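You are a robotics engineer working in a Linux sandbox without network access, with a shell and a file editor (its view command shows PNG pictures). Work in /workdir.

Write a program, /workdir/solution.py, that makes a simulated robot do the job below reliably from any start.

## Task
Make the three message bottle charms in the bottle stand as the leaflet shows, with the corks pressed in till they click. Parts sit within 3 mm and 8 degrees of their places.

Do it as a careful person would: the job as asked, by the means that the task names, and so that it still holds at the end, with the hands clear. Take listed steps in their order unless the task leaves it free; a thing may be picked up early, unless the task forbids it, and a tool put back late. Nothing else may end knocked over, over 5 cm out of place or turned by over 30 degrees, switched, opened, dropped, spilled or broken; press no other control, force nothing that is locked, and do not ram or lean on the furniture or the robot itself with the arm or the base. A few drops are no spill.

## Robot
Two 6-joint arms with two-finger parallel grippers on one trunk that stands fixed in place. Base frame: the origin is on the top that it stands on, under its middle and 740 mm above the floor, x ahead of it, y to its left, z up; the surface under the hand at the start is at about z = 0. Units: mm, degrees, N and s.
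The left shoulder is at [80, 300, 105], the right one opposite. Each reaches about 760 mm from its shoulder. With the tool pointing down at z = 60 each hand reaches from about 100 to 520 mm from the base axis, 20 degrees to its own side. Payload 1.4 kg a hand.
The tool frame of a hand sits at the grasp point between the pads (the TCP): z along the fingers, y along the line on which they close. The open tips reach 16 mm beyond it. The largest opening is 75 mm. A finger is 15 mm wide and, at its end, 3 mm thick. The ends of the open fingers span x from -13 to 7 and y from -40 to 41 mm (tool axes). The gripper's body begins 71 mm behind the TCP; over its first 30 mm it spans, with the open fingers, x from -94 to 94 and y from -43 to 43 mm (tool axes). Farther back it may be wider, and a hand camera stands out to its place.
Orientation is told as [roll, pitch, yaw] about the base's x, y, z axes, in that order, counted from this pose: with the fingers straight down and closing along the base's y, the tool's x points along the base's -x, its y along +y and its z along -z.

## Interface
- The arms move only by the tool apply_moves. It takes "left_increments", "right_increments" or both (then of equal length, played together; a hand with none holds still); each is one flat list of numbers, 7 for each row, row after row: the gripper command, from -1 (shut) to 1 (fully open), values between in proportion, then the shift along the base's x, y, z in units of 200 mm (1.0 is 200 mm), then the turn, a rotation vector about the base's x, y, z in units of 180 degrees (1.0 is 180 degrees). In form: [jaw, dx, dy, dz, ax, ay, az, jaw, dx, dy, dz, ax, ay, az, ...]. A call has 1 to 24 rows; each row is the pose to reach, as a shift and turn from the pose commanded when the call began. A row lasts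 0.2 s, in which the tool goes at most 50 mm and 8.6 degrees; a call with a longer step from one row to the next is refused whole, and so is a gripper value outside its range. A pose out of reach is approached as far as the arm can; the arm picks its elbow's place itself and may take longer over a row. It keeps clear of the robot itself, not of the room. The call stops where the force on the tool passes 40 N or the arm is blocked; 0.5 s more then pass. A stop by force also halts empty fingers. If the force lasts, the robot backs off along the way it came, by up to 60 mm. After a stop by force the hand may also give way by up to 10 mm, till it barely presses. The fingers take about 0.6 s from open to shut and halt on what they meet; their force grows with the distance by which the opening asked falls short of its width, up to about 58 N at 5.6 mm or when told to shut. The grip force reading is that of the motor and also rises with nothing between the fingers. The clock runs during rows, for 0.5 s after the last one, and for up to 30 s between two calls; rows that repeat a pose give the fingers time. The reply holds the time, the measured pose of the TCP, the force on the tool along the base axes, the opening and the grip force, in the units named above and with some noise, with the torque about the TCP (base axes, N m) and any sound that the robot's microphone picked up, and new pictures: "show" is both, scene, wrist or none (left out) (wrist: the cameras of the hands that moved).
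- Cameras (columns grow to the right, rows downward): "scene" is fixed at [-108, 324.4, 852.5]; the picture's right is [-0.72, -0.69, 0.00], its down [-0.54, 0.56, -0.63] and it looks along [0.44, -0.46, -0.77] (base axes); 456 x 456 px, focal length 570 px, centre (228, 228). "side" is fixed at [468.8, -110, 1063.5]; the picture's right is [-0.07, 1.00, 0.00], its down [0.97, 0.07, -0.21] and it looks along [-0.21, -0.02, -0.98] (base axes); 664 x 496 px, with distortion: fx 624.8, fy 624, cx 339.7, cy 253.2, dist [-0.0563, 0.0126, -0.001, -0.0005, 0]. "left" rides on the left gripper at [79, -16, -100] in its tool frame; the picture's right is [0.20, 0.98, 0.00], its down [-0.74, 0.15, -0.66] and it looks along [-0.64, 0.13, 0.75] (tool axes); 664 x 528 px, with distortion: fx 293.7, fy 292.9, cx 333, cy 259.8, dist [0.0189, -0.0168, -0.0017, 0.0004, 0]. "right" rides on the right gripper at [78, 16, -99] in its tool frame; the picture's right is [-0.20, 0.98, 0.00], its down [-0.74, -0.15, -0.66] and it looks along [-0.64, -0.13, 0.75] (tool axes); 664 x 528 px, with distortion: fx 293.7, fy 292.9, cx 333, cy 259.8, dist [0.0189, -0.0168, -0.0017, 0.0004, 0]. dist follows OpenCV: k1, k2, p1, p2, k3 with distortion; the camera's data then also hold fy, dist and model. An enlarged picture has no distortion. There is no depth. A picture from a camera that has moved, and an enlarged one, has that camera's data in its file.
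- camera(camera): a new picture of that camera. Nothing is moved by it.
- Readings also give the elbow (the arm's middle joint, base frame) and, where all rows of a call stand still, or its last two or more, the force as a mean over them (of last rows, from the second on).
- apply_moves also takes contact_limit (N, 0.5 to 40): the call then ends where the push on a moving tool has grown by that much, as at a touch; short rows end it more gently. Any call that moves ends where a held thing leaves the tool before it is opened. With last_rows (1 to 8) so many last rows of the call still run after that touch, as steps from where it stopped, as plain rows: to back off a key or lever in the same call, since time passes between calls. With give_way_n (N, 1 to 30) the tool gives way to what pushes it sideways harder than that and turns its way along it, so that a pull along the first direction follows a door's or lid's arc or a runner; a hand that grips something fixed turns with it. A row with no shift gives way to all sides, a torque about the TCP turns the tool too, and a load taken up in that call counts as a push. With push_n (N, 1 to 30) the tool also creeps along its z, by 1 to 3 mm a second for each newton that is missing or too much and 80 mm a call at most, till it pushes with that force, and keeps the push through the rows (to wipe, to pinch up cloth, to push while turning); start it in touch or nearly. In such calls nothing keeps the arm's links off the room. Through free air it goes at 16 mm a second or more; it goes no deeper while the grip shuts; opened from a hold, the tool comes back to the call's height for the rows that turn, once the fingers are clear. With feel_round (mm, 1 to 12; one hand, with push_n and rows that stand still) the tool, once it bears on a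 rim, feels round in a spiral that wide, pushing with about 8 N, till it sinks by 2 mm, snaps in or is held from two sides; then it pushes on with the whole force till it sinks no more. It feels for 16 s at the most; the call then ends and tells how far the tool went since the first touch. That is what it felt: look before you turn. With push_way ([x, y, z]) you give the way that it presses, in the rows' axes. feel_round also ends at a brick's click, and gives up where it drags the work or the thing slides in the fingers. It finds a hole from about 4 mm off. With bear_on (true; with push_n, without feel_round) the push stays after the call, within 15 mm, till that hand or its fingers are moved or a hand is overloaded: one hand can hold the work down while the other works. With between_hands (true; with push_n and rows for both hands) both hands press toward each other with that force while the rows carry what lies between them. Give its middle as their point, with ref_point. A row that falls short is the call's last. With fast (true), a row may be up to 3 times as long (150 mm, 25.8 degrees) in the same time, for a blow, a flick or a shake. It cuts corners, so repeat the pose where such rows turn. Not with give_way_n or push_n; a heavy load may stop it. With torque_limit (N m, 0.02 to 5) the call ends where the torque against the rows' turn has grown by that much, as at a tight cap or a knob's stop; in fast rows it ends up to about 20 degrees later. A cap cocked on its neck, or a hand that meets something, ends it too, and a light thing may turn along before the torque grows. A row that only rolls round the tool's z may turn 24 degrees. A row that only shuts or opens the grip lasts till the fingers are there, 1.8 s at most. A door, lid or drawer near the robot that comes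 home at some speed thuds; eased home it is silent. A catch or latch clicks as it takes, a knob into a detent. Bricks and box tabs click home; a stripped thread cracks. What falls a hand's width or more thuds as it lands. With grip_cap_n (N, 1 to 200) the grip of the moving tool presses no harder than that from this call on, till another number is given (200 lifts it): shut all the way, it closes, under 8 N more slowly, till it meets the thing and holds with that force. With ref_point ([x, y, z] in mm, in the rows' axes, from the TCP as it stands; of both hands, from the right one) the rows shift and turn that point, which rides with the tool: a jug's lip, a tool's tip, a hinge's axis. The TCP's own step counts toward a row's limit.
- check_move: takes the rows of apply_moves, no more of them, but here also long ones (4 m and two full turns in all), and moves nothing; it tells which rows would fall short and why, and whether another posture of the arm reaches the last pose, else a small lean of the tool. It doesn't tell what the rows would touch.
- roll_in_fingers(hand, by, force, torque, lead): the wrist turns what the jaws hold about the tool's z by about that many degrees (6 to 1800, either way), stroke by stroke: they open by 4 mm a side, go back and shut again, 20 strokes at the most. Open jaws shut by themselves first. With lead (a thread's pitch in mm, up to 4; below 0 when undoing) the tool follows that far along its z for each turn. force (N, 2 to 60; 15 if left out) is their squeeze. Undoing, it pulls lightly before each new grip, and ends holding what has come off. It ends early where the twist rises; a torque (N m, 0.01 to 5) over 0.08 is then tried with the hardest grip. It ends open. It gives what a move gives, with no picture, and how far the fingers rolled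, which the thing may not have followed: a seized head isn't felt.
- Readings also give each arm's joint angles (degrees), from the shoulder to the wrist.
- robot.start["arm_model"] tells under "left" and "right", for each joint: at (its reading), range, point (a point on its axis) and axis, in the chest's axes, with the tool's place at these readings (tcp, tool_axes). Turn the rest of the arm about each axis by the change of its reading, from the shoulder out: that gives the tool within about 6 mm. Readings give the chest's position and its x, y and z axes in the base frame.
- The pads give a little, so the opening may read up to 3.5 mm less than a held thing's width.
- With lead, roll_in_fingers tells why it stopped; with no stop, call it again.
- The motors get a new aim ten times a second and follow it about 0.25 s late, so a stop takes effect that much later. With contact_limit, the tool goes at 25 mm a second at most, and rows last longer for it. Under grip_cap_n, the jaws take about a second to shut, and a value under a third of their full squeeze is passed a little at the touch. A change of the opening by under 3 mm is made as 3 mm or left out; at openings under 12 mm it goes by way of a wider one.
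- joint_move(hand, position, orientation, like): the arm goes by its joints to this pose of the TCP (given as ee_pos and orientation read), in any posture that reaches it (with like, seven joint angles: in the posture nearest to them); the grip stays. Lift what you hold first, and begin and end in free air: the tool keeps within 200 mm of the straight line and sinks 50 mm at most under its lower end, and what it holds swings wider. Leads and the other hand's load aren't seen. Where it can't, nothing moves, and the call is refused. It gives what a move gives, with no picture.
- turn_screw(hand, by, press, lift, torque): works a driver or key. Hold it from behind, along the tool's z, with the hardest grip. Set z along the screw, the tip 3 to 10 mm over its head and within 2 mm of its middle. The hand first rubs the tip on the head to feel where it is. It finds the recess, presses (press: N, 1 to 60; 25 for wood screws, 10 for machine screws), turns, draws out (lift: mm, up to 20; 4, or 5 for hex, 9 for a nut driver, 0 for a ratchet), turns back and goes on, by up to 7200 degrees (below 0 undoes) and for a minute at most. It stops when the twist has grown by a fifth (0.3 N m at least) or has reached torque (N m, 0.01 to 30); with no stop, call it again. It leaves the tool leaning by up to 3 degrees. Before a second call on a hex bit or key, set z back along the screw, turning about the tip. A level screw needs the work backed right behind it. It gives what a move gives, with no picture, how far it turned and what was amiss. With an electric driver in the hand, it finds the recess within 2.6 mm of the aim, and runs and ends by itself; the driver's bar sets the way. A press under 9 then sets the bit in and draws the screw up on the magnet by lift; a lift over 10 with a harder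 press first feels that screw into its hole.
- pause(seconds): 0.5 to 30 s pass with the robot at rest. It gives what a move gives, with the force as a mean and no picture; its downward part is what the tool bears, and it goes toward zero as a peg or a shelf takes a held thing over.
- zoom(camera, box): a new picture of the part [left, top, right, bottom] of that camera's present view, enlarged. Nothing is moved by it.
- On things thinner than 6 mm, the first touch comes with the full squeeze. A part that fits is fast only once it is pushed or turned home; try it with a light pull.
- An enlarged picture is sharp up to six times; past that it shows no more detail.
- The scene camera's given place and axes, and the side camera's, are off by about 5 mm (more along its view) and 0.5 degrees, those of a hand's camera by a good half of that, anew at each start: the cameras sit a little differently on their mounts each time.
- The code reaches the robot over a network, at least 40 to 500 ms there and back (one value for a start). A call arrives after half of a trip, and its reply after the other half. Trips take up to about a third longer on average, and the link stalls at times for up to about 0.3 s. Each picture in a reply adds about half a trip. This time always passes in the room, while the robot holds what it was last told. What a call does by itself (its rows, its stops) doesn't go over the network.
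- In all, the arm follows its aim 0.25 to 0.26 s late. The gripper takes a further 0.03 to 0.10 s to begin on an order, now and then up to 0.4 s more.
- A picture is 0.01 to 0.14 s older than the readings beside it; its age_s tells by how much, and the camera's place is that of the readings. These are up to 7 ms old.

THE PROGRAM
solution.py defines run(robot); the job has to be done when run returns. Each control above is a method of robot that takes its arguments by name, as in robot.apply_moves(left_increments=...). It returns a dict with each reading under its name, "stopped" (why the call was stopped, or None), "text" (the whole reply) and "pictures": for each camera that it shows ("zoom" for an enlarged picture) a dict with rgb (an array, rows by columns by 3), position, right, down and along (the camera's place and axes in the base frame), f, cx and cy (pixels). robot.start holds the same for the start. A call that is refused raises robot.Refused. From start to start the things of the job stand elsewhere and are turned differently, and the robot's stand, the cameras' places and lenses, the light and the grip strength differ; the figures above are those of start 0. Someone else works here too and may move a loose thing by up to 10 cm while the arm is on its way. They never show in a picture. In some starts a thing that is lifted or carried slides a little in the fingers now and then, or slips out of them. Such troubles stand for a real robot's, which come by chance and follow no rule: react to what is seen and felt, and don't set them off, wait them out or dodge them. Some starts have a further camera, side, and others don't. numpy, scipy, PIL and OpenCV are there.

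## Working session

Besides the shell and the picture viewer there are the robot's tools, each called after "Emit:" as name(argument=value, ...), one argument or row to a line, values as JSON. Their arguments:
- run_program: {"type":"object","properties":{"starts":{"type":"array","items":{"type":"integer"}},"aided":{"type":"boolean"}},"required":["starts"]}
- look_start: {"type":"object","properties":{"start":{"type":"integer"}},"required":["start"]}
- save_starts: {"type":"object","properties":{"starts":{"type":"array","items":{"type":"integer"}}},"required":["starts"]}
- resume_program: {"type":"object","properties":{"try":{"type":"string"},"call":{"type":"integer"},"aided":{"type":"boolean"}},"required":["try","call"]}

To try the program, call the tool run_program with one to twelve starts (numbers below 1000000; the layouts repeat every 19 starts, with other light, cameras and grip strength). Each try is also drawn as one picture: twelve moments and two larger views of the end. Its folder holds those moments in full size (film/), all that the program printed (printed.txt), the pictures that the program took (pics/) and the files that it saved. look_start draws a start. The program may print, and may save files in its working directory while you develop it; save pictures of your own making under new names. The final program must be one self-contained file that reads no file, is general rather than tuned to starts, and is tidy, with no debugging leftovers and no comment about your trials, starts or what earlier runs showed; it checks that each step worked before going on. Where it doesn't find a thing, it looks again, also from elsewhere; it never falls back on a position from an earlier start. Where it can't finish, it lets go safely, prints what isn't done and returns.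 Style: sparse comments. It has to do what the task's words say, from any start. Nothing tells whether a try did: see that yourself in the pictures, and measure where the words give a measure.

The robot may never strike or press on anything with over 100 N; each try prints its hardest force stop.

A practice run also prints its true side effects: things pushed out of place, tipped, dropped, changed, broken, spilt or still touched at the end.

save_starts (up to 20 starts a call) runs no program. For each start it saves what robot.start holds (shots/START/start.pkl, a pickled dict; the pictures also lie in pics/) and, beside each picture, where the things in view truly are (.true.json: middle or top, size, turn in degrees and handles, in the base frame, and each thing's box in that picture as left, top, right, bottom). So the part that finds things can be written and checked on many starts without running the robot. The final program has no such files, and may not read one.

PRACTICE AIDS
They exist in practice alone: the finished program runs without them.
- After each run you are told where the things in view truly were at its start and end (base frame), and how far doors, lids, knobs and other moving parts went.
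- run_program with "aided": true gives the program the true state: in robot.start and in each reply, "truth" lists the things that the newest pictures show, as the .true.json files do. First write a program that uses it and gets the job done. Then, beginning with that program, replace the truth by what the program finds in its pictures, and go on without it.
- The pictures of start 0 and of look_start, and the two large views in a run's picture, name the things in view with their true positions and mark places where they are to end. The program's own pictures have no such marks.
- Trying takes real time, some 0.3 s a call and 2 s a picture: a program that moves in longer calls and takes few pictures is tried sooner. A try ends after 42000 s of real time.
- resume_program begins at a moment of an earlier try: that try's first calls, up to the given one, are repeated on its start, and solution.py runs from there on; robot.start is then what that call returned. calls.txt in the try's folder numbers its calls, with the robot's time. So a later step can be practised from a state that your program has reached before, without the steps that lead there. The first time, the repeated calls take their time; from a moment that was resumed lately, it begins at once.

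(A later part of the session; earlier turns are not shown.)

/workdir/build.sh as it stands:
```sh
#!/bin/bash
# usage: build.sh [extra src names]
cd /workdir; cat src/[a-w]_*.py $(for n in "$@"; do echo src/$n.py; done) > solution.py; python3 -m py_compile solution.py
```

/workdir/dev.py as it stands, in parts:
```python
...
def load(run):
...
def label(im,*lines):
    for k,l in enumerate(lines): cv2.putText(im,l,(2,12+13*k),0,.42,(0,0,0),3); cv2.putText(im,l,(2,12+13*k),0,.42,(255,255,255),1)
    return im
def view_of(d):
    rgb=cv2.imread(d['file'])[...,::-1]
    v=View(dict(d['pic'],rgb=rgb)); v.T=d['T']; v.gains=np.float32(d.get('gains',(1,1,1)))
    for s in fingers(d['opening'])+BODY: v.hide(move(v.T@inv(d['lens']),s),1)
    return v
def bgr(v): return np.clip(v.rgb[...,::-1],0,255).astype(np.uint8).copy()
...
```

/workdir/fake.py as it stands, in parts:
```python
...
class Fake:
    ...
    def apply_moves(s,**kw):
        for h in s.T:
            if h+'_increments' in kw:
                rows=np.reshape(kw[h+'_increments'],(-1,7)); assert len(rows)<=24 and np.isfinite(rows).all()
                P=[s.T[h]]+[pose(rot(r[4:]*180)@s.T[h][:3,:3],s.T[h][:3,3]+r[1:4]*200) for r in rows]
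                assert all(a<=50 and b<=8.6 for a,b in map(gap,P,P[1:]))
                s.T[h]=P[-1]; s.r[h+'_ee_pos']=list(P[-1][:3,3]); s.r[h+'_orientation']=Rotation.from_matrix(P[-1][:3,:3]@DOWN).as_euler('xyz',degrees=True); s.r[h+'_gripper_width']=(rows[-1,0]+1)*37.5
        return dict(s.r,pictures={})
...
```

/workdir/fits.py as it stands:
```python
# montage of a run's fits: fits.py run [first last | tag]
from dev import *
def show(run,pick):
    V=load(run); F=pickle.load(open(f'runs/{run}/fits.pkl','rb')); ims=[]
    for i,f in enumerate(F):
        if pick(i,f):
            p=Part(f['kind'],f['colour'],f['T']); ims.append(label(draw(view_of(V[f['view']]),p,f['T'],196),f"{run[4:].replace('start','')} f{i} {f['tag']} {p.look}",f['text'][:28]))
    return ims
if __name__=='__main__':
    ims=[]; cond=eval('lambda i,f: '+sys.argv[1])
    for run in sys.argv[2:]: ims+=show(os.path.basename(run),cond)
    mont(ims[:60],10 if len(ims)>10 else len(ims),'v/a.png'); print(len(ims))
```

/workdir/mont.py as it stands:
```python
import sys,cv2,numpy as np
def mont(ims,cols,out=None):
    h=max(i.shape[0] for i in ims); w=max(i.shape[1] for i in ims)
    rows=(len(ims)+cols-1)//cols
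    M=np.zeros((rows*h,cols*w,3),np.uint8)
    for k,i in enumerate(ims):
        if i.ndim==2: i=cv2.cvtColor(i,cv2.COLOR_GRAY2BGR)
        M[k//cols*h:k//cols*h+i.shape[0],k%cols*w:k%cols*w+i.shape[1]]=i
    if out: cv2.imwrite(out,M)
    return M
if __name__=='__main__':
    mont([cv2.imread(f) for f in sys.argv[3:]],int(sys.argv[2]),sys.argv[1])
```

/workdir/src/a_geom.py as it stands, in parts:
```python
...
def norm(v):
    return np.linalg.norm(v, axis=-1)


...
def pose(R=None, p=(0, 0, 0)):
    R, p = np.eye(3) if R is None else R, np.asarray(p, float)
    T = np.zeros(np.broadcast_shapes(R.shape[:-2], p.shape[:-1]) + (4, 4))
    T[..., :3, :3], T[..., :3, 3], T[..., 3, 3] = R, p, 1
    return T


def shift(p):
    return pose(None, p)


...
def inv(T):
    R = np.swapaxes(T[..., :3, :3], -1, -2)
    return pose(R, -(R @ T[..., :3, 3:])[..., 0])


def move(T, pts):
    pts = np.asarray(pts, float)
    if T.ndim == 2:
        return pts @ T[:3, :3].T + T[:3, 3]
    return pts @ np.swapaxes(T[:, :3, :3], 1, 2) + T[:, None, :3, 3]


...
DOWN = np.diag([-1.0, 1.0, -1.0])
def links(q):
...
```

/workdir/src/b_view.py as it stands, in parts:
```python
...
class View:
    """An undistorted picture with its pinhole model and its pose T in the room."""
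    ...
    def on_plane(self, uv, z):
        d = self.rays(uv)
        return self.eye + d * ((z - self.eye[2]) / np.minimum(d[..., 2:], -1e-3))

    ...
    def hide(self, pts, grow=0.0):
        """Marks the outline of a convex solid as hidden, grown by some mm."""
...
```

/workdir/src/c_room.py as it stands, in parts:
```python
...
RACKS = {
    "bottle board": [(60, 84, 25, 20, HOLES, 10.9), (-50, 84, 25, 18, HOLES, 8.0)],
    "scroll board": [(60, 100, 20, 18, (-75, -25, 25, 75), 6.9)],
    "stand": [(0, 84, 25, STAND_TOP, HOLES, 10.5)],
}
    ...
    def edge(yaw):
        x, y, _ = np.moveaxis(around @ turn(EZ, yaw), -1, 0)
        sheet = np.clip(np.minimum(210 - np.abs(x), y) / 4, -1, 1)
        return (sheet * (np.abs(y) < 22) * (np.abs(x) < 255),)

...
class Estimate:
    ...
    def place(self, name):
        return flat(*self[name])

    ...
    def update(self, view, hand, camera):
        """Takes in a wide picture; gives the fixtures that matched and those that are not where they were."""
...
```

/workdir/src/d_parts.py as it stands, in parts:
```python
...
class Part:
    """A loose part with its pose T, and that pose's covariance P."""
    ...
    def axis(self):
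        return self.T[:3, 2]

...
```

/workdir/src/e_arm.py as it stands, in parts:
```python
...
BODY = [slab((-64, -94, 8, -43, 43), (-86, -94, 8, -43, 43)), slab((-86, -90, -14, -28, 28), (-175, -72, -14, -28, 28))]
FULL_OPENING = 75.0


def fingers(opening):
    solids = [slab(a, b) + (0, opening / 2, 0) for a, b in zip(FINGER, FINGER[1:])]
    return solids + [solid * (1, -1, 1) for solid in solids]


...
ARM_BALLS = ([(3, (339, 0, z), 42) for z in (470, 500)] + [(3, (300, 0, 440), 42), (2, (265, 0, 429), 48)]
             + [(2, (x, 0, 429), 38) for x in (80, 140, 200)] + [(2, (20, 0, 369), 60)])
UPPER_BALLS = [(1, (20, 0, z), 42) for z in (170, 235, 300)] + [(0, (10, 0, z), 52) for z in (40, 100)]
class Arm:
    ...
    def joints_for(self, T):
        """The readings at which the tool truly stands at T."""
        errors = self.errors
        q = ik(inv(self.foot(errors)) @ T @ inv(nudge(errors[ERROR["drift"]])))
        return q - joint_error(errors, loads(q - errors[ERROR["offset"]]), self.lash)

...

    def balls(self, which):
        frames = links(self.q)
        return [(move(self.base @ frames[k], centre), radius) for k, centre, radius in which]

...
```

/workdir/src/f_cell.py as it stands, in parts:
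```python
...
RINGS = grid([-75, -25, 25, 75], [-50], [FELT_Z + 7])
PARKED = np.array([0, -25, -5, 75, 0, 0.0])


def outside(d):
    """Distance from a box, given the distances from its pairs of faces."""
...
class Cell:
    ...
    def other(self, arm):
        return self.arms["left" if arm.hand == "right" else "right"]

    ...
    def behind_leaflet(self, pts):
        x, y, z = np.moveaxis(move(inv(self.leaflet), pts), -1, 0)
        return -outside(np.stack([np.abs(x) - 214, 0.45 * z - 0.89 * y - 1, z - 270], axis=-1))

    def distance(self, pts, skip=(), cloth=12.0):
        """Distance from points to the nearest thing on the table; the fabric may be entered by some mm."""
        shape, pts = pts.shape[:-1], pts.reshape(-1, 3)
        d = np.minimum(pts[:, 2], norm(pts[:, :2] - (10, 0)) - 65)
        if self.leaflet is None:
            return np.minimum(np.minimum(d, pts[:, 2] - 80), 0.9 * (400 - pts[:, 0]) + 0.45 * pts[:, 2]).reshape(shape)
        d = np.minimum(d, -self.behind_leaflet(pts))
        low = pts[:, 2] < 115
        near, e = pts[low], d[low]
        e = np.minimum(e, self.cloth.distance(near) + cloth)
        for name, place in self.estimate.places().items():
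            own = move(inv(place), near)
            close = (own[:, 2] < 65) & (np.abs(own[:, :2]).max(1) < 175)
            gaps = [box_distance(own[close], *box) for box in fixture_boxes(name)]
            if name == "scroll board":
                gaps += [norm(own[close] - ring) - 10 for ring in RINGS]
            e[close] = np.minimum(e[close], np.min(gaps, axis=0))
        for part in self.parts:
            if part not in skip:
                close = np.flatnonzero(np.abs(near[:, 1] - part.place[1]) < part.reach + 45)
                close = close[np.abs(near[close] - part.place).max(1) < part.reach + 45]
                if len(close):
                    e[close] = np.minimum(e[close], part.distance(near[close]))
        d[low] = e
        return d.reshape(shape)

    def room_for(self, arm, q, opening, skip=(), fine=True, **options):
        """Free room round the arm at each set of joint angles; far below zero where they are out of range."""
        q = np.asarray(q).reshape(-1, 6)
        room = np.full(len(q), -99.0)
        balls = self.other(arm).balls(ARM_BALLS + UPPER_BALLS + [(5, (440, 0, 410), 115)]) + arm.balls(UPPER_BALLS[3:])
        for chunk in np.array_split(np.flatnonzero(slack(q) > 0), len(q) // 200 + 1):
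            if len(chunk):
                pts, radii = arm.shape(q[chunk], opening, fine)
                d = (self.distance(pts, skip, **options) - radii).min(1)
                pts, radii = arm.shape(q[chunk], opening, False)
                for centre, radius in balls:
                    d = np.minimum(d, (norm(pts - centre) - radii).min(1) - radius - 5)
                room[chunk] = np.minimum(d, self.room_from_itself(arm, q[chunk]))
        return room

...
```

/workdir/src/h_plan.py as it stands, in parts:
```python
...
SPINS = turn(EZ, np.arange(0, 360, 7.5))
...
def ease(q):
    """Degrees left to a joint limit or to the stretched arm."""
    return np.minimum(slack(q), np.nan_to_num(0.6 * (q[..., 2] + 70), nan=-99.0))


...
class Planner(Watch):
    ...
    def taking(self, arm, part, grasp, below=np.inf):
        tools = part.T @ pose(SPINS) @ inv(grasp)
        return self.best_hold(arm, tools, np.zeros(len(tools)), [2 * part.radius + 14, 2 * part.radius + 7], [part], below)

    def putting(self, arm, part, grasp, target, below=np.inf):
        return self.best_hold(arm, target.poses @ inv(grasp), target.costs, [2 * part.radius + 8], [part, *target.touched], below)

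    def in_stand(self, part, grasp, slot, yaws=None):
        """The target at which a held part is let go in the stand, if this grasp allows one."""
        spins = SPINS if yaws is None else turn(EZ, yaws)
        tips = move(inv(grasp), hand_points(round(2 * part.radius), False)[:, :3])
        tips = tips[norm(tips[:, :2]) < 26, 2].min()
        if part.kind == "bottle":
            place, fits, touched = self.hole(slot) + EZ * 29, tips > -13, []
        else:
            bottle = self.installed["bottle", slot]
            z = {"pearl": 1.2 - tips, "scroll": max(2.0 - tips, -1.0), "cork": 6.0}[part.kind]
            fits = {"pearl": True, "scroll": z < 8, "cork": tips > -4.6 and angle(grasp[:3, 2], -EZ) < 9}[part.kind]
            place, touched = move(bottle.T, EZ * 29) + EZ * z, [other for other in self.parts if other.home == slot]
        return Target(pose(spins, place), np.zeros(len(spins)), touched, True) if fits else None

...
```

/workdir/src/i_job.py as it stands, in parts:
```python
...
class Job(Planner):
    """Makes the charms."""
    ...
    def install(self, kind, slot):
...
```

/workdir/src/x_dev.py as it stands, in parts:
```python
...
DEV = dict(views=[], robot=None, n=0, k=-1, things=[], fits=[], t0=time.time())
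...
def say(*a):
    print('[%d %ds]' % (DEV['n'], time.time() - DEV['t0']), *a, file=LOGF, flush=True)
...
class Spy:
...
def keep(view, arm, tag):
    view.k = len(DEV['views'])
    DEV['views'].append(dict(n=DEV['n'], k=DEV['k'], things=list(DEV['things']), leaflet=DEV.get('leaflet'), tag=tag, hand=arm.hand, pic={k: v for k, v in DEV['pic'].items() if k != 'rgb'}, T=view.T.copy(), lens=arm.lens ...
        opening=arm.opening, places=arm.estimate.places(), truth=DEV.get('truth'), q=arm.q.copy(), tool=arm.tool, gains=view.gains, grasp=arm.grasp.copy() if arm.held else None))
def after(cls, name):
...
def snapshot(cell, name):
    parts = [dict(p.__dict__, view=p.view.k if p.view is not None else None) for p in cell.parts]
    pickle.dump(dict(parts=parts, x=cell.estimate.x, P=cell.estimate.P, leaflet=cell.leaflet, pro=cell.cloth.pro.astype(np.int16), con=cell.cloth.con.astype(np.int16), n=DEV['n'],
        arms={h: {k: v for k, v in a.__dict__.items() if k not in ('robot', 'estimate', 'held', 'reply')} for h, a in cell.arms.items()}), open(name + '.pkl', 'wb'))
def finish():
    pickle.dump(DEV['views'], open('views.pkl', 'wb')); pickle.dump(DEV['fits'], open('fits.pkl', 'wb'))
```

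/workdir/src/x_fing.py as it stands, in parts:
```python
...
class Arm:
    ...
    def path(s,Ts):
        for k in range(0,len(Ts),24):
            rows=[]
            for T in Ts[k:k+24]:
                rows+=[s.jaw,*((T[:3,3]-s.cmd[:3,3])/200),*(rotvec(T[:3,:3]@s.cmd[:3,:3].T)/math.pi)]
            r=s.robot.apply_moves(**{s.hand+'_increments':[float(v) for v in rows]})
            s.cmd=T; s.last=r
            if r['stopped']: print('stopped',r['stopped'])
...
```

View /workdir/v/a.png

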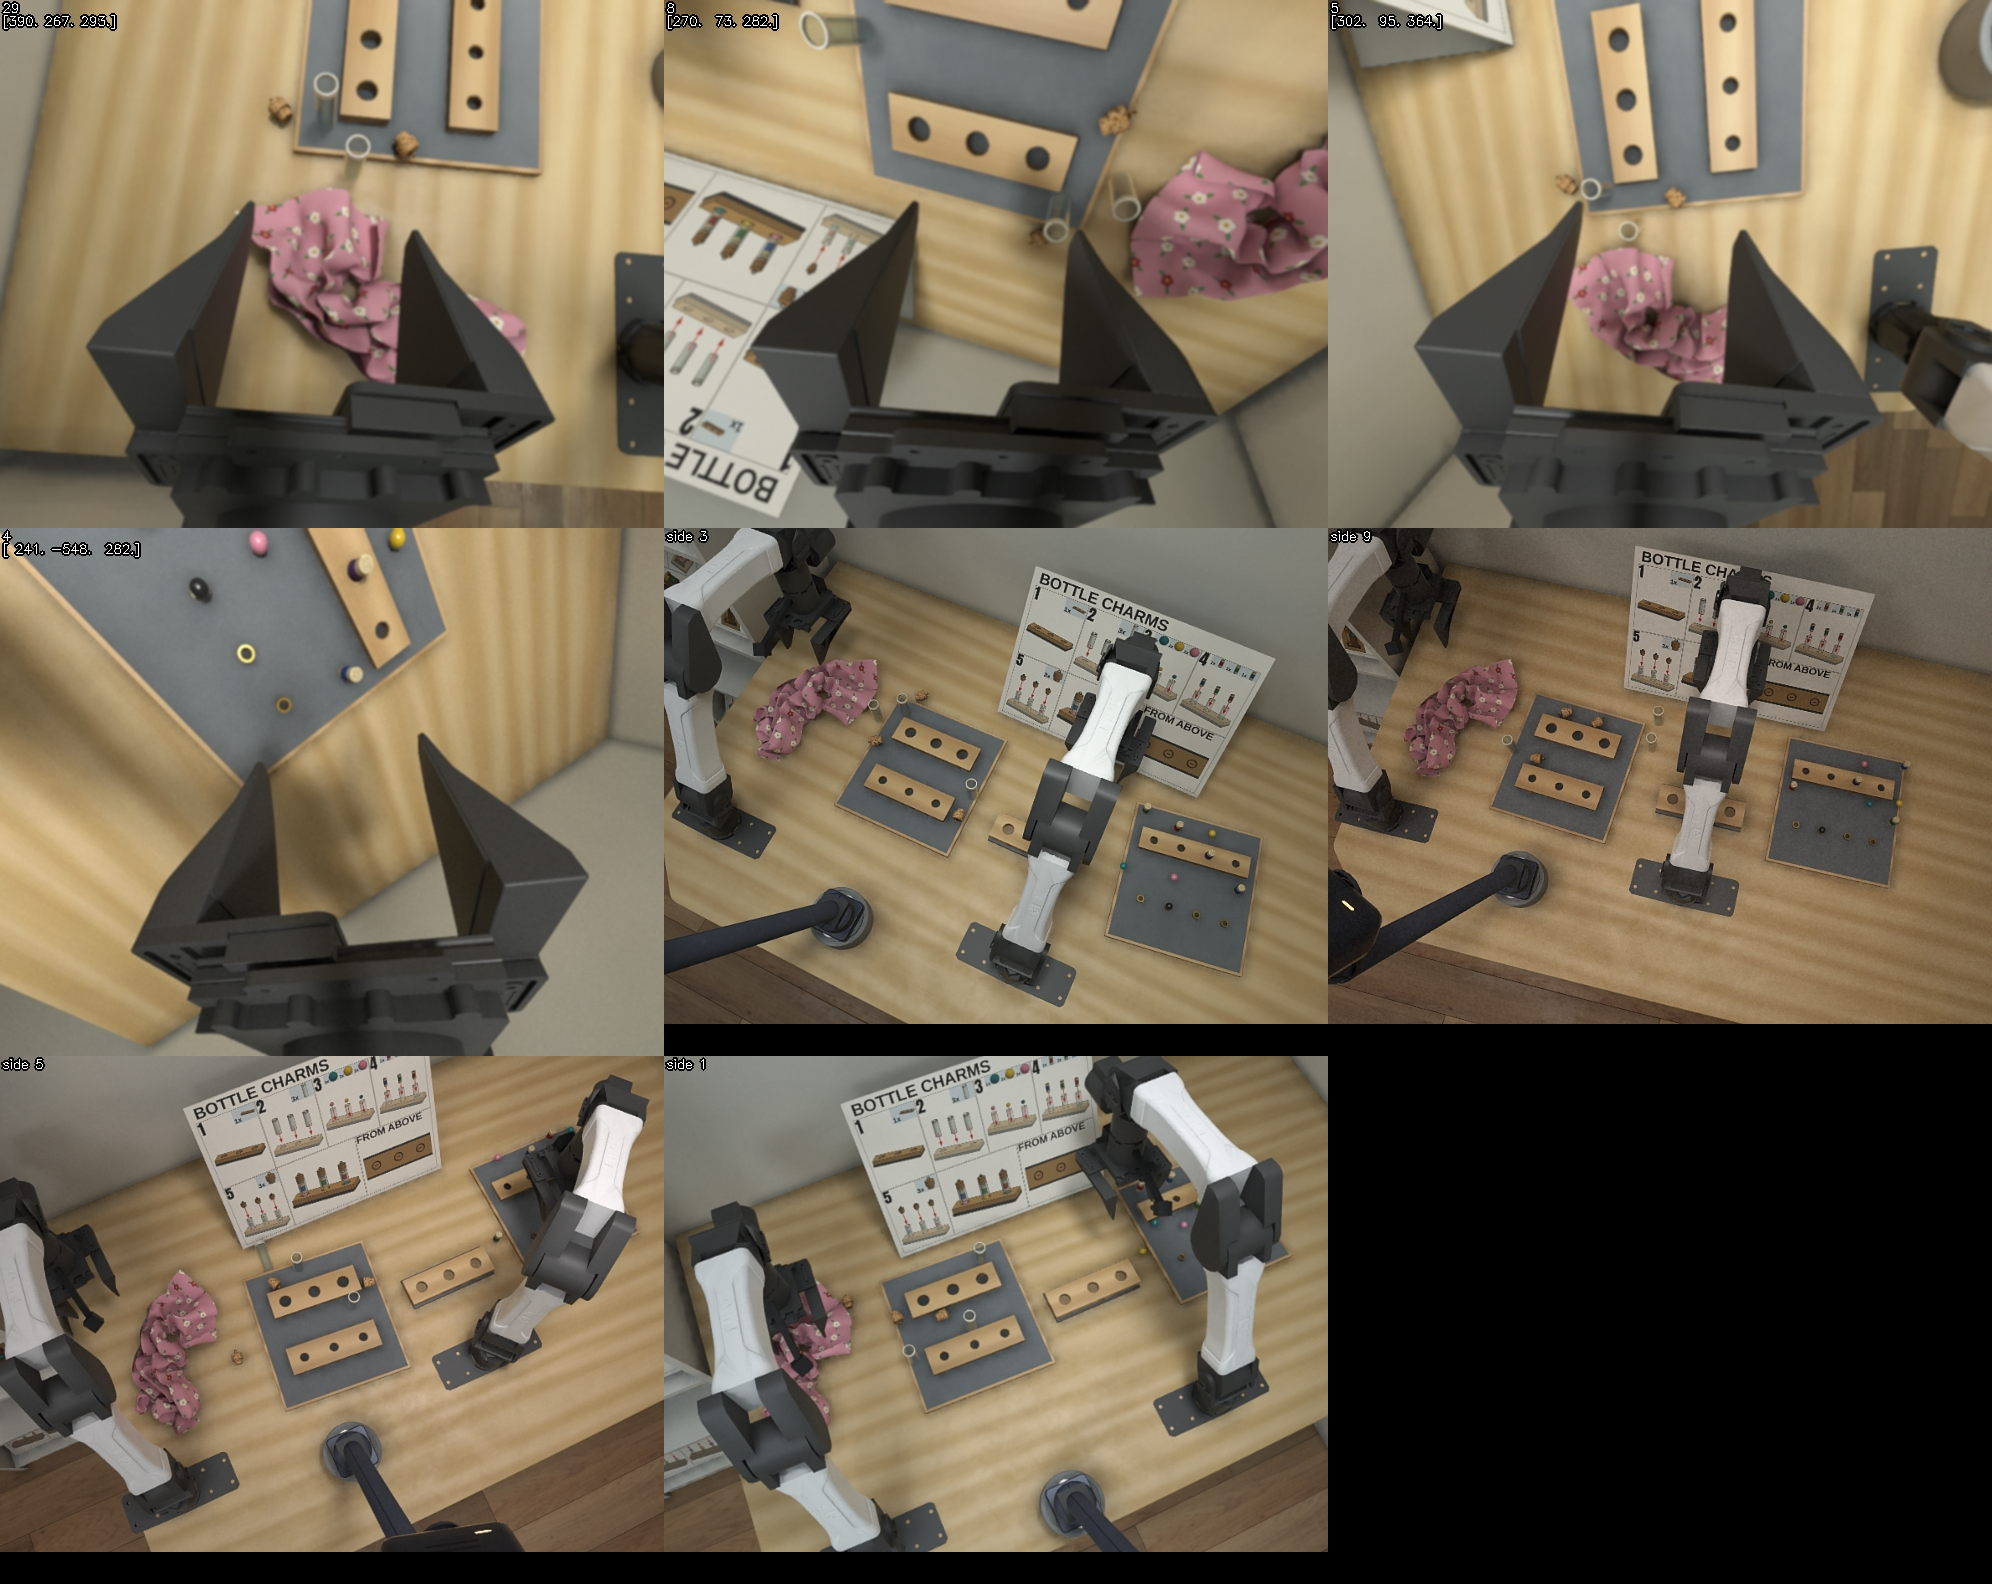

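```bash
cd /workdir; cat > t24.py <<'E'
from dev import *
V=load('014_start22')
v=view_of(V[29]); print(v.on_plane([(5,450),(130,458),(520,485),(655,492),(52,5),(2,230)],0))
v=view_of(V[4]); print(v.on_plane([(5,462),(180,518),(612,200),(640,20),(530,260)],0))
for s,px in ((3,[(10,330),(60,205),(130,40)]),(9,[(10,320),(55,160),(100,40)]),(5,[(10,200),(150,490)]),(1,[(10,180),(80,440)])):
    st=pickle.load(open(f'shots/{s}/start.pkl','rb')); v=View(st['pictures']['side']); print(s,v.on_plane(px,0).round().tolist())
for s in range(19):
    st=pickle.load(open(f'shots/{s}/start.pkl','rb')); print(s,{k:np.round(p['position']).tolist() for k,p in st['pictures'].items() if k in('scene','side')})
E
python3 t24.py
```

```text
[[659.7  436.07   0.  ]
 [548.78 435.28   0.  ]
 [182.7  434.46   0.  ]
 [ 48.48 432.04   0.  ]
 [700.28  -5.28   0.  ]
 [702.47 237.53   0.  ]]
[[-110.9  -711.44    0.  ]
 [ -86.75 -935.14    0.  ]
 [ 701.58 -890.46    0.  ]
 [ 725.88 -659.15    0.  ]
 [ 536.58 -899.13    0.  ]]
3 [[-31.0, 337.0, 0.0], [217.0, 404.0, 0.0], [627.0, 504.0, 0.0]]
9 [[-20.0, 360.0, 0.0], [316.0, 400.0, 0.0], [615.0, 411.0, 0.0]]
5 [[603.0, 437.0, 0.0], [3.0, 369.0, 0.0]]
1 [[736.0, 463.0, -0.0], [227.0, 466.0, -0.0]]
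0 {'scene': [-108.0, 324.0, 852.0], 'side': [469.0, -110.0, 1064.0]}
1 {'scene': [585.0, -564.0, 850.0], 'side': [19.0, 102.0, 993.0]}
2 {'scene': [-50.0, 362.0, 888.0], 'side': [-82.0, 1.0, 1400.0]}
3 {'scene': [-166.0, 413.0, 802.0], 'side': [-48.0, -326.0, 1057.0]}
4 {'scene': [508.0, 436.0, 905.0], 'side': [94.0, -237.0, 1114.0]}
5 {'scene': [-427.0, 804.0, 818.0], 'side': [-23.0, 31.0, 1123.0]}
6 {'scene': [-78.0, -639.0, 927.0], 'side': [427.0, -280.0, 1081.0]}
7 {'scene': [526.0, -414.0, 1050.0], 'side': [69.0, 134.0, 1050.0]}
8 {'scene': [-83.0, 336.0, 899.0], 'side': [86.0, -390.0, 1076.0]}
9 {'scene': [-333.0, 442.0, 740.0], 'side': [-86.0, -302.0, 1134.0]}
10 {'scene': [-313.0, 466.0, 664.0], 'side': [439.0, -80.0, 1158.0]}
11 {'scene': [-324.0, 827.0, 829.0], 'side': [10.0, 126.0, 1083.0]}
12 {'scene': [-151.0, 338.0, 826.0], 'side': [-190.0, -6.0, 1344.0]}
13 {'scene': [410.0, 411.0, 898.0], 'side': [-232.0, -262.0, 1365.0]}
14 {'scene': [-38.0, 421.0, 899.0], 'side': [447.0, -182.0, 1125.0]}
15 {'scene': [-199.0, 385.0, 758.0], 'side': [180.0, -413.0, 1070.0]}
16 {'scene': [610.0, 337.0, 937.0], 'side': [-50.0, 127.0, 1395.0]}
17 {'scene': [-52.0, 368.0, 877.0], 'side': [-63.0, -292.0, 1418.0]}
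18 {'scene': [-349.0, 585.0, 1120.0], 'side': [-242.0, -297.0, 1426.0]}
```

```bash
cd /workdir
python3 - <<'E'
p='src/f_cell.py'; s=open(p).read()
s=s.replace('''        d = np.minimum(pts[:, 2], norm(pts[:, :2] - (10, 0)) - 65)
        if self.leaflet is None:
            return np.minimum(np.minimum(d, pts[:, 2] - 80), 0.9 * (400 - pts[:, 0]) + 0.45 * pts[:, 2]).reshape(shape)
        d = np.minimum(d, -self.behind_leaflet(pts))
''','''        d = np.minimum(pts[:, 2], norm(pts[:, :2] - (10, 0)) - 65)
        if self.leaflet is None:
            limits = [d, pts[:, 2] - 80, 0.9 * (400 - pts[:, 0]) + 0.45 * pts[:, 2], 380 - pts[:, 1], 840 + pts[:, 1]]
            return np.min(limits, axis=0).reshape(shape)
        x, y = (pts[:, :2] - self.estimate["stand"][:2]).T
        d = np.min([d, -self.behind_leaflet(pts), TABLE[0] - x, TABLE[1] - y, y - TABLE[2]], axis=0)
''')
s=s.replace('''PARKED = np.array([0, -25, -5, 75, 0, 0.0])
''','''PARKED = np.array([0, -25, -5, 75, 0, 0.0])
# The table's far, left and right edges from the stand; walls or furniture may rise there.
TABLE = (425, 672, -640)
''')
open(p,'w').write(s)
E
cat > src/x_restore.py <<'E'

def restore(folder, name, robot=None):
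    import pickle, glob, os
    S = pickle.load(open(f'{folder}/{name}.pkl', 'rb'))
    V = pickle.load(open(f'{folder}/views.pkl', 'rb'))
    files = [f for f in sorted(glob.glob(f'{folder}/pics/*.png')) if not os.path.basename(f).startswith('000')]
    def view(k):
        if k is None: return None
        d = V[k]; v = View(dict(d['pic'], rgb=cv2.imread(files[d['k']])[..., ::-1])); v.T = d['T']; v.gains = np.float32(d['gains']); v.k = k
        for s in fingers(d['opening']) + BODY: v.hide(move(v.T @ inv(d['lens']), s), 1)
        return v
    class R: start = pickle.load(open('/workdir/shots/1/start.pkl', 'rb'))
    cell = Job(R); cell.robot = robot
    cell.estimate.x, cell.estimate.P, cell.estimate.known = S['x'], S['P'], set(RACKS)
    cell.leaflet = S['leaflet']; cell.cloth.pro, cell.cloth.con = S['pro'].astype(float), S['con'].astype(float)
    for d in S['parts']:
        p = Part(d['kind'], d['colour'], d['T']); p.__dict__.update(d); p.view = view(d['view']); cell.parts.append(p)
        if p.home is not None: cell.installed[p.kind, p.home] = p
    for h, a in cell.arms.items():
        a.__dict__.update(S['arms'][h]); a.robot = robot
        a.reply = dict(R.start, **{h + '_gripper_width': (a.jaw + 1) * 37.5})
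        if S.get('held', {}).get(h) is not None: a.held = cell.parts[S['held'][h]]
    cell.n = S['n']
    return cell
E
cat >> dev.py <<'E'
exec(open('/workdir/src/x_restore.py').read())
E
python3 - <<'E'
p='/workdir/src/x_dev.py'; s=open(p).read()
s=s.replace("n=DEV['n'],\n        arms=","n=DEV['n'], held={h: cell.parts.index(a.held) if a.held in cell.parts else None for h, a in cell.arms.items()},\n        arms=")
open(p,'w').write(s)
E
cat > t25.py <<'E'
from dev import *
c=restore('runs/014_start25','s_scroll1')
for p in c.parts: print(p,p.place.round(1),p.axis.round(2),p.home)
part=[p for p in c.parts if p.kind=='cork'][0]
arm=c.arms['right']
for z in (12,13,13.5):
    g=pose(DOWN,(0,0,z)); t=c.in_stand(part,g,1)
    tools=t.poses@inv(g); q=arm.joints_for(tools)
    print(z,c.putting(arm,part,g,t))
    print(ease(q).round()); print(c.room_for(arm,q,27.5,[part,*t.touched]).round())
part.T=shift((208,31,32))
print(c.taking(arm,part,pose(DOWN,(0,0,12))))
tools=part.T@pose(SPINS)@inv(pose(DOWN,(0,0,12))); q=arm.joints_for(tools); print(ease(q).round(),c.room_for(arm,q,33.5,[part]).round())
E
python3 t25.py
```

```text
yellow pearl [ 214.1 -197.6   21.6] [-0.  0.  1.] 1
teal pearl [ 221.6 -362.6   14.9] [0. 0. 1.] None
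green scroll [ 214.1 -197.6   43.1] [-0.  0.  1.] 1
purple scroll [ 314.6 -493.6   23. ] [-0.  0.  1.] None
blue scroll [ 260.8 -580.4   23. ] [-0. -0.  1.] None
red scroll [ 238.8 -502.4   23.5] [ 0. -0.  1.] None
pink pearl [ 369.5 -319.6    6.5] [0. 0. 1.] None
bottle [232.  -58.5  18.4] [0.19 0.98 0.  ] None
bottle [262.5 -28.6  37.5] [-0.  0.  1.] None
bottle [ 214.1 -197.6   41.1] [-0.  0.  1.] 1
cork [254.8 138.8  18.3] [-0.31  0.95  0.  ] None
cork [300.8 145.   18.2] [ 1.   -0.05 -0.  ] None
bottle [384.7  65.9  37.5] [ 0. -0.  1.] None
cork [347.1 200.6   9.8] [-1.    0.04  0.  ] None
12 Hold(cost=np.float64(2.9781561540956103), tool=array([[  -0.79,   -0.61,    0.  ,  214.12],
       [  -0.61,    0.79,    0.  , -197.62],
       [   0.  ,    0.  ,   -1.  ,   88.14],
       [   0.  ,    0.  ,    0.  ,    1.  ]]), opening=27.5)
[ 19.  19.  19.  19.  19.  19.  19.  19.  19.  19.  18.  18.  18.  18.  18.  17.  17.  17.  16.  16.  15.   8.   0.  -9. -18. -27. -36. -46. -56. -61. -51. -41. -32. -23. -14.  -5.   3.  11.  16.
  16.  17.  17.  17.  18.  18.  18.  18.  19.]
[ 72.  66.  55.  47.  40.  34.  31.  32.  34.  39.  47.  56.  66.  72.  72.  72.  72.  72.  72.  72.  65.  53.  42. -99. -99. -99. -99. -99. -99. -99. -99. -99. -99. -99. -99. -99.  53.  65.  72.
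  72.  72.  72.  72.  72.  72.  72.  72.  72.]
13 Hold(cost=np.float64(3.095623659529652), tool=array([[  -0.79,   -0.61,    0.  ,  214.12],
       [  -0.61,    0.79,    0.  , -197.62],
       [   0.  ,    0.  ,   -1.  ,   89.14],
       [   0.  ,    0.  ,    0.  ,    1.  ]]), opening=27.5)
[ 18.  19.  19.  19.  19.  19.  19.  19.  18.  18.  18.  18.  18.  18.  17.  17.  17.  16.  16.  15.  15.   8.   0.  -9. -18. -27. -36. -46. -56. -61. -51. -41. -32. -23. -14.  -5.   3.  11.  15.
  16.  16.  17.  17.  17.  18.  18.  18.  18.]
[ 73.  66.  56.  47.  41.  35.  31.  32.  34.  39.  47.  57.  66.  73.  73.  73.  73.  73.  73.  73.  65.  53.  43. -99. -99. -99. -99. -99. -99. -99. -99. -99. -99. -99. -99. -99.  53.  65.  73.
  73.  73.  73.  73.  73.  73.  73.  73.  73.]
13.5 Hold(cost=np.float64(3.1543396095686367), tool=array([[  -0.79,   -0.61,    0.  ,  214.12],
       [  -0.61,    0.79,    0.  , -197.62],
       [   0.  ,    0.  ,   -1.  ,   89.64],
       [   0.  ,    0.  ,    0.  ,    1.  ]]), opening=27.5)
[ 18.  18.  18.  19.  19.  19.  18.  18.  18.  18.  18.  18.  18.  18.  17.  17.  17.  16.  16.  15.  15.   8.   0.  -9. -18. -27. -36. -46. -56. -61. -51. -41. -32. -23. -14.  -5.   3.  11.  15.
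  16.  16.  17.  17.  17.  18.  18.  18.  18.]
[ 74.  66.  56.  47.  41.  35.  32.  33.  34.  39.  47.  57.  66.  74.  74.  74.  74.  74.  74.  74.  65.  53.  43. -99. -99. -99. -99. -99. -99. -99. -99. -99. -99. -99. -99. -99.  53.  65.  74.
  74.  74.  74.  74.  74.  74.  74.  74.  74.]
Hold(cost=np.float64(1.3870357001727336), tool=array([[  0.71,  -0.71,   0.  , 208.  ],
       [ -0.71,  -0.71,   0.  ,  31.  ],
       [  0.  ,   0.  ,  -1.  ,  44.  ],
       [  0.  ,   0.  ,   0.  ,   1.  ]]), opening=33.5)
[ 23.  23.  22.  22.  22.  21.  21.  21.  21.  21.  21.  21.  21.  21.  22.  22.  23.  23.  24.  24.  25.  25.  26.  20.  13.   5.  -3. -11. -19. -28. -36. -45. -53. -64. -56. -47. -39. -31. -22.
 -14.  -6.   2.  10.  17.  25.  25.  24.  24.] [ 10.  10.  10.  10.  10.  10.  10.  10.  10.  10.  10.  10.  10.  10.  10.  10.  10.  10.  10.  10.  10.  10.  10.  10.  10.  10. -99. -99. -99. -99. -99. -99. -99. -99. -99. -99. -99. -99. -99.
 -99. -99.  10.  10.  10.  10.  10.  10.  10.]
```

```bash
cd /workdir; python3 - <<'E'
p='src/f_cell.py'; s=open(p).read()
s=s.replace("balls = self.other(arm).balls(ARM_BALLS + UPPER_BALLS + [(5, (440, 0, 410), 115)]) + arm.balls(UPPER_BALLS[3:])",
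"balls = self.other(arm).parked(ARM_BALLS + UPPER_BALLS + [(5, (440, 0, 410), 115)]) + arm.parked(UPPER_BALLS[3:])")
s=s.replace("PARKED = np.array([0, -25, -5, 75, 0, 0.0])\n","")
open(p,'w').write(s)
p='src/e_arm.py'; s=open(p).read()
s=s.replace('''    def balls(self, which):
        frames = links(self.q)
''','''    def parked(self, which):
        frames = links(PARKED)
''')
s=s.replace("FULL_OPENING = 75.0\n","FULL_OPENING = 75.0\nPARKED = np.array([0, -25, -5, 75, 0, 0.0])\n")
open(p,'w').write(s)
p='src/h_plan.py'; s=open(p).read()
s=s.replace('"cork": tips > -4.6 and','"cork": tips > (-3.1 if yaws is None else -5.6) and')
open(p,'w').write(s)
E
cat > src/x_res.py <<'E'

def run(robot):
    robot=Spy(robot)
    try:
        cell=restore('/workdir/runs/014_start23','s_scroll1',robot); DEV['cell']=cell
        for h,a in cell.arms.items(): a.reply=dict(a.reply,**robot.start)
        cell.install('cork',1); say('DONE')
    except Exception:
        say(traceback.format_exc()); print('CRASH')
    finish()
E
./build.sh x_dev x_restore x_res; grep -c . runs/014_start23/calls.txt; sed -n 141,143p runs/014_start23/calls.txt
```

```text
176
141 218.4 s camera
142 218.8 s zoom
143 221.4 s apply_moves
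```

Emit:
resume_program(
  try="014_start23",
  call=142,
  aided=true,
)

```text
start 23: the program ran to its end; ended at 312 s after 68 calls; force stops 0; side effects: none; picture: runs/015_start23/film.png
truly, at the start (base frame, mm): charm bottle middle [366.0, 124.0, 37.0], turned -101.0 degrees; pink glass pearl middle [349.0, -505.0, 15.0], turned -120.0 degrees; blue paper scroll middle [340.0, -400.0, 23.0], turned 4.0 degrees; charm bottle middle [313.0, 160.0, 37.0], turned 76.0 degrees; yellow glass pearl middle [450.0, -580.0, 15.0], turned -68.0 degrees; green paper scroll middle [323.0, -571.0, 23.0], turned 61.0 degrees; charm bottle middle [294.0, -38.0, 37.0], turned 78.0 degrees; teal glass pearl middle [467.0, -378.0, 15.0], turned 174.0 degrees; red paper scroll middle [361.0, -360.0, 23.0], turned -134.0 degrees; cork stopper middle [347.0, 32.0, 18.0], turned -150.0 degrees; cork stopper middle [470.0, 86.0, 18.0], turned -86.0 degrees; cork stopper middle [475.0, -8.0, 18.0], turned -70.0 degrees; floral fabric middle [387.0, 330.0, 24.0], its own corners [[320.0, 420.0, 5.0], [261.0, 324.0, 0.0], [400.0, 241.0, 26.0], [510.0, 243.0, 1.0]], 23% lying open; bottle stand middle [317.0, -197.0, 11.0], turned -90.0 degrees; black glass pearl middle [310.0, -445.0, 18.0], turned -99.0 degrees; scroll board middle [356.0, -477.0, 9.0], turned -99.0 degrees
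truly, at the end (base frame, mm): charm bottle middle [366.0, 124.0, 37.0], turned -101.0 degrees; pink glass pearl middle [349.0, -505.0, 15.0], turned -120.0 degrees; blue paper scroll middle [340.0, -400.0, 23.0], turned 4.0 degrees; charm bottle middle [313.0, 160.0, 37.0], turned 76.0 degrees; yellow glass pearl middle [317.0, -197.0, 22.0], turned -123.0 degrees; green paper scroll middle [317.0, -196.0, 43.0], turned 123.0 degrees; charm bottle middle [317.0, -197.0, 41.0], turned -32.0 degrees; teal glass pearl middle [467.0, -378.0, 15.0], turned 174.0 degrees; red paper scroll middle [361.0, -360.0, 23.0], turned -134.0 degrees; cork stopper middle [317.0, -197.0, 77.0], turned 86.0 degrees; cork stopper middle [470.0, 86.0, 18.0], turned -86.0 degrees; cork stopper middle [475.0, -8.0, 18.0], turned -70.0 degrees; bottle stand middle [317.0, -197.0, 11.0], turned -90.0 degrees; black glass pearl middle [310.0, -445.0, 18.0], turned -99.0 degrees; bottle board middle [357.0, 58.0, 10.0], turned -90.0 degrees; bottle charm leaflet middle [624.0, -231.0, 133.0], turned -92.0 degrees
```

```bash
cd /workdir; sed -n '/home/,$p' runs/015_start23/log.txt | cut -c1-900; python3 fits.py "i>=5" runs/015_start23
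```

```text
[25 171s] PLAN cork [304.  10.  32.] [ 0. -0.  1.] right home cost 12 at [ 0.  -0.  13.5] lean 0 open 33.5 0s
[26 172s]   jaw 33.5 {} 33.3 0.0
[28 174s] look v8 right [ 58.  28. -12.  72.   0. -84.] ['bo'] inno [1.1  0.15]
[29 175s] follow f4 cork [304.4   9.5  32.9] [0.   0.01 1.  ]  err [-0.2 -0.5  0.9] tilt 0/0
[29 175s]    seated [304.1   9.8  32.1] err [-0.5 -0.2  0.1] tilt 0/0
[30 176s]   line right left [0.22 0.47 2.16] 0.29 F [-0.3  0.6  0.4] w 33.3
[31 177s]   line right left [ 0.11 -0.37  0.3 ] 0.20 F [0.1 0.2 1.8] w 33.3
[32 178s]   line right left [0.02 0.15 1.18] 0.29 F [-0.1 -0.6  0.5] w 33.3
[33 178s]   line right left [-0.5   0.01  0.31] 0.22 F [ 0.3 -0.5  0.5] w 33.3
[34 180s]   jaw 0 {'grip_cap_n': 25} 18.5 22.4
[35 182s]   line right left [ 0.17 -0.44 -2.74] 0.51 F [-4.4 -5.5 -3.2] w 18.5
[37 187s] look v10 right [21.  9.  4. 75.  1. 13.] ['bo', 'sc', 'st'] inno [1.22 0.1 ]
[38 189s] gauge f5 cork [ 309.1 -195.5  117.8] [0.01 0.   1.  ] q0.70 at [ 0.2  0.3 12.2] ax [-0.01 -0.   -1.  ] err [-0.4 -0.4  0.8] tilt 1/0
[38 189s]   eyelet -142.5 0.92
[40 192s] look v12 right [ 27.   7.   6.  75.   0. -33.] ['bo', 'st'] inno [0.76 0.32]
[41 194s] gauge f6 cork [ 310.9 -198.3  117.5] [0.01 0.01 1.  ] q0.69 at [ 0.3  0.2 12. ] ax [-0.02  0.   -1.  ] err [ 0.5 -0.2  0.5] tilt 1/1
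[41 194s]   eyelet -90.3 0.92
[42 195s]   line right left [ 0.7  -0.48  0.85] 0.28 F [0.7 0.8 0.8] w 18.5
[43 196s]   line right left [ 0.33 -0.38  0.65] 0.23 F [ 0.2 -0.3 -0.1] w 18.5
[44 197s] look v14 right [ 27.   7.  12.  69.   0. -33.] ['bo', 'st'] inno [0.33 0.04]
[45 198s] gauge f7 cork [ 309.8 -198.2   93.7] [0.   0.01 1.  ] q0.72 at [ 0.2  0.1 12. ] ax [-0.03 -0.   -1.  ] err [ 0.4 -0.1  0.7] tilt 1/1
[45 198s]   eyelet -89.4 0.92
[46 199s]   line right left [-0.29 -0.32 -0.95] 0.35 F [ 1.1 -0.2 -0.2] w 18.5
[47 200s]   line right left [0.41 0.33 0.81] 0.31 F [1.2 1.2 0.1] w 18.5
[48 201s]   jaw 0 {'grip_cap_n': 200} 18.2 58.1
[49 202s] press 8 [0.1  0.53 8.72] [0.72 0.14 1.47]
[50 204s] press 6 [-0.88  0.01  6.26] [ 0.35 -0.08  0.16]
[51 205s] press 4 [0.3  0.6  5.31] [ 0.09 -0.05  0.73]
[52 207s] press 3 [-0.18  0.65  4.12] [ 0.29 -0.06  1.02]
[53 209s] press 2 [-0.29  0.46  3.31] [0.7  0.81 1.36]
[54 211s] press 1 [-0.38  0.44  1.92] [ 0.48 -0.09  1.17]
[55 212s] press 0 [-0.09  0.26  1.21] [0.02 0.08 1.63]
[56 214s] press -1 [-0.28  0.43  1.13] [1.1  0.38 1.95]
[57 216s] press -2 [-0.39 -0.15  0.81] [2.03 0.82 3.49]
[58 218s] press -4 [-0.69 -0.35  0.83] [1.91 1.04 5.77]
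[59 219s] press -6 [-0.69 -0.53  0.73] [2.65 1.59 6.89]
[60 220s] press -8 [-0.59 -0.55  0.52] [2.49 1.24 7.97]
[61 222s] press -10 [-0.3  -0.74  0.4 ] [3.2  1.67 9.29]
[62 223s] press -12 [-0.73 -1.16  0.2 ] [1.73 1.18 9.49]
[63 225s] look v16 right [ 27.   6.  16.  64.   0. -32.] ['bo', 'st'] inno [0.68 0.13]
[65 228s]   jaw 27.5 {} 28.1 0.0
[66 229s]   line right left [-0.78  0.04 -1.3 ] 0.17 F [-0.1 -0.6 -0.7] w 28.1
[67 230s] look v18 right [ 27.   5.   8.  73.   0. -32.] ['bo', 'st'] inno [0.61 0.09]
[68 230s] follow f8 cork [ 309.9 -197.1   77.7] [-0.01 -0.01  1.  ]  err [0.4 0.2 0.7] tilt 1/0
[68 230s] DONE
4
```

```bash
cd /workdir; cat > t24.py <<'E'
from dev import *
V=load('015_start23')
ims=[label(bgr(view_of(V[k])),str(k)) for k in (13,15,17,19)]
mont(ims,4,'v/a.png')
E
python3 t24.py
```

```text
(no output)
```

View /workdir/v/a.png

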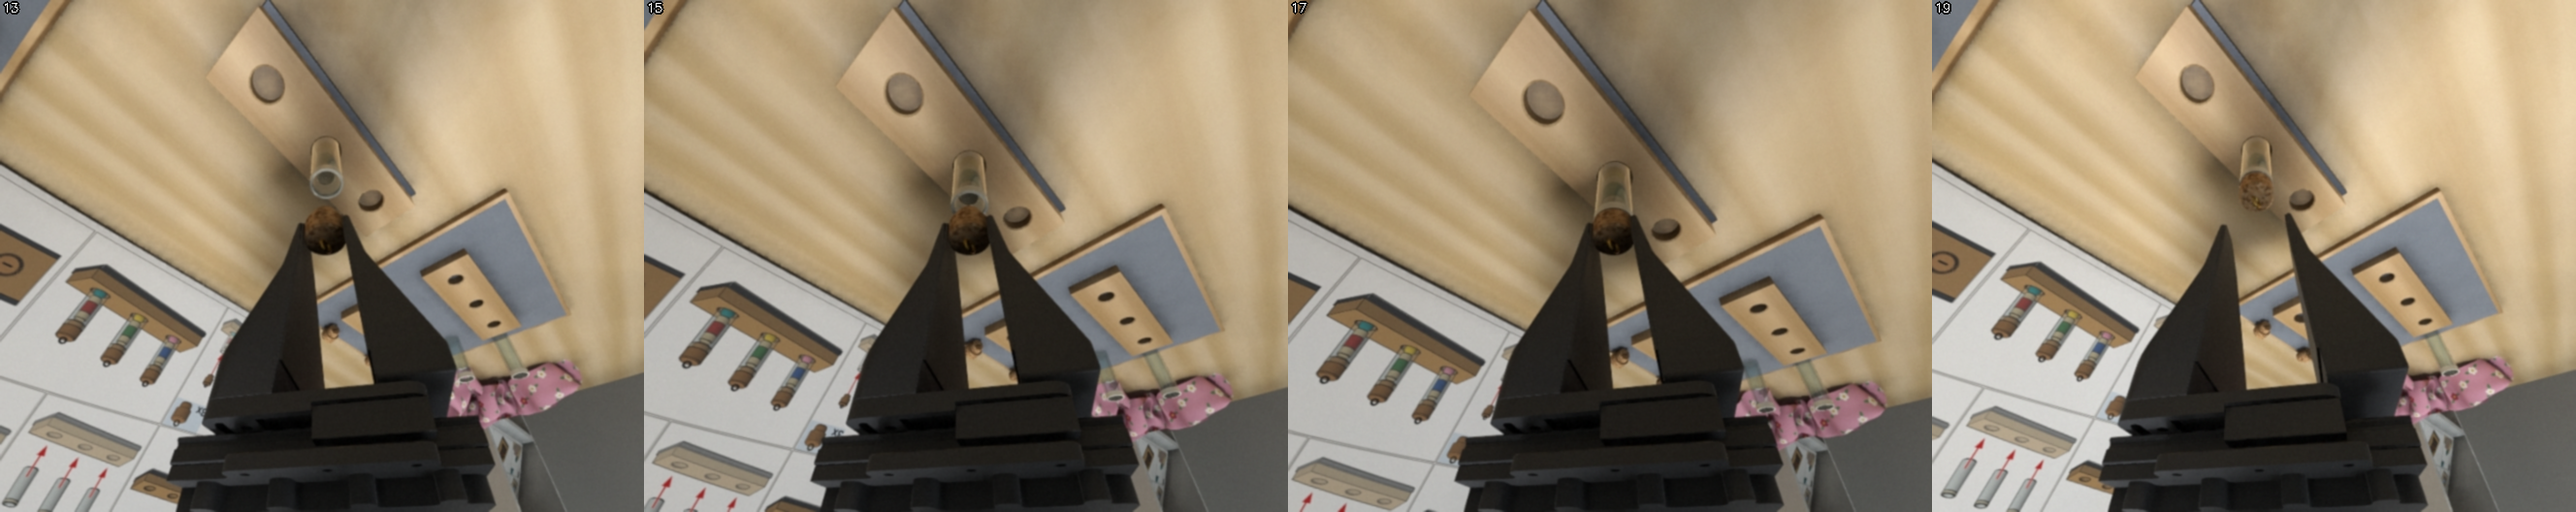

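```bash
cd /workdir; sed -n '1,3p;196,199p' runs/015_start23/calls.txt; wc -l runs/015_start23/calls.txt; ls runs/015_start23/pics | head -5; cat > solution.py <<'E'
def run(robot):
    def show(r):
        print(' | '.join(l for l in r['text'].split('\n') if not l.startswith(('left','chest','right_joint','right_elbow'))))
    show(robot.pause(seconds=0.5))
    for n in (8,14,20,25,30):
        r=robot.apply_moves(right_increments=[-1,0,0,0,0,0,0]*8,push_n=n,bear_on=True); show(r)
    show(robot.pause(seconds=0.5))
    show(robot.apply_moves(right_increments=[-1,0,0,0,0,0,0]*4))
E
```

```text
1 2.3 s apply_moves
2 7.7 s apply_moves
3 7.9 s camera
196 295.7 s apply_moves
197 297.0 s apply_moves
198 298.3 s apply_moves
199 299.6 s apply_moves
210 runs/015_start23/calls.txt
170_zoom.json
170_zoom.png
173_right.json
173_right.png
174_zoom.json
```

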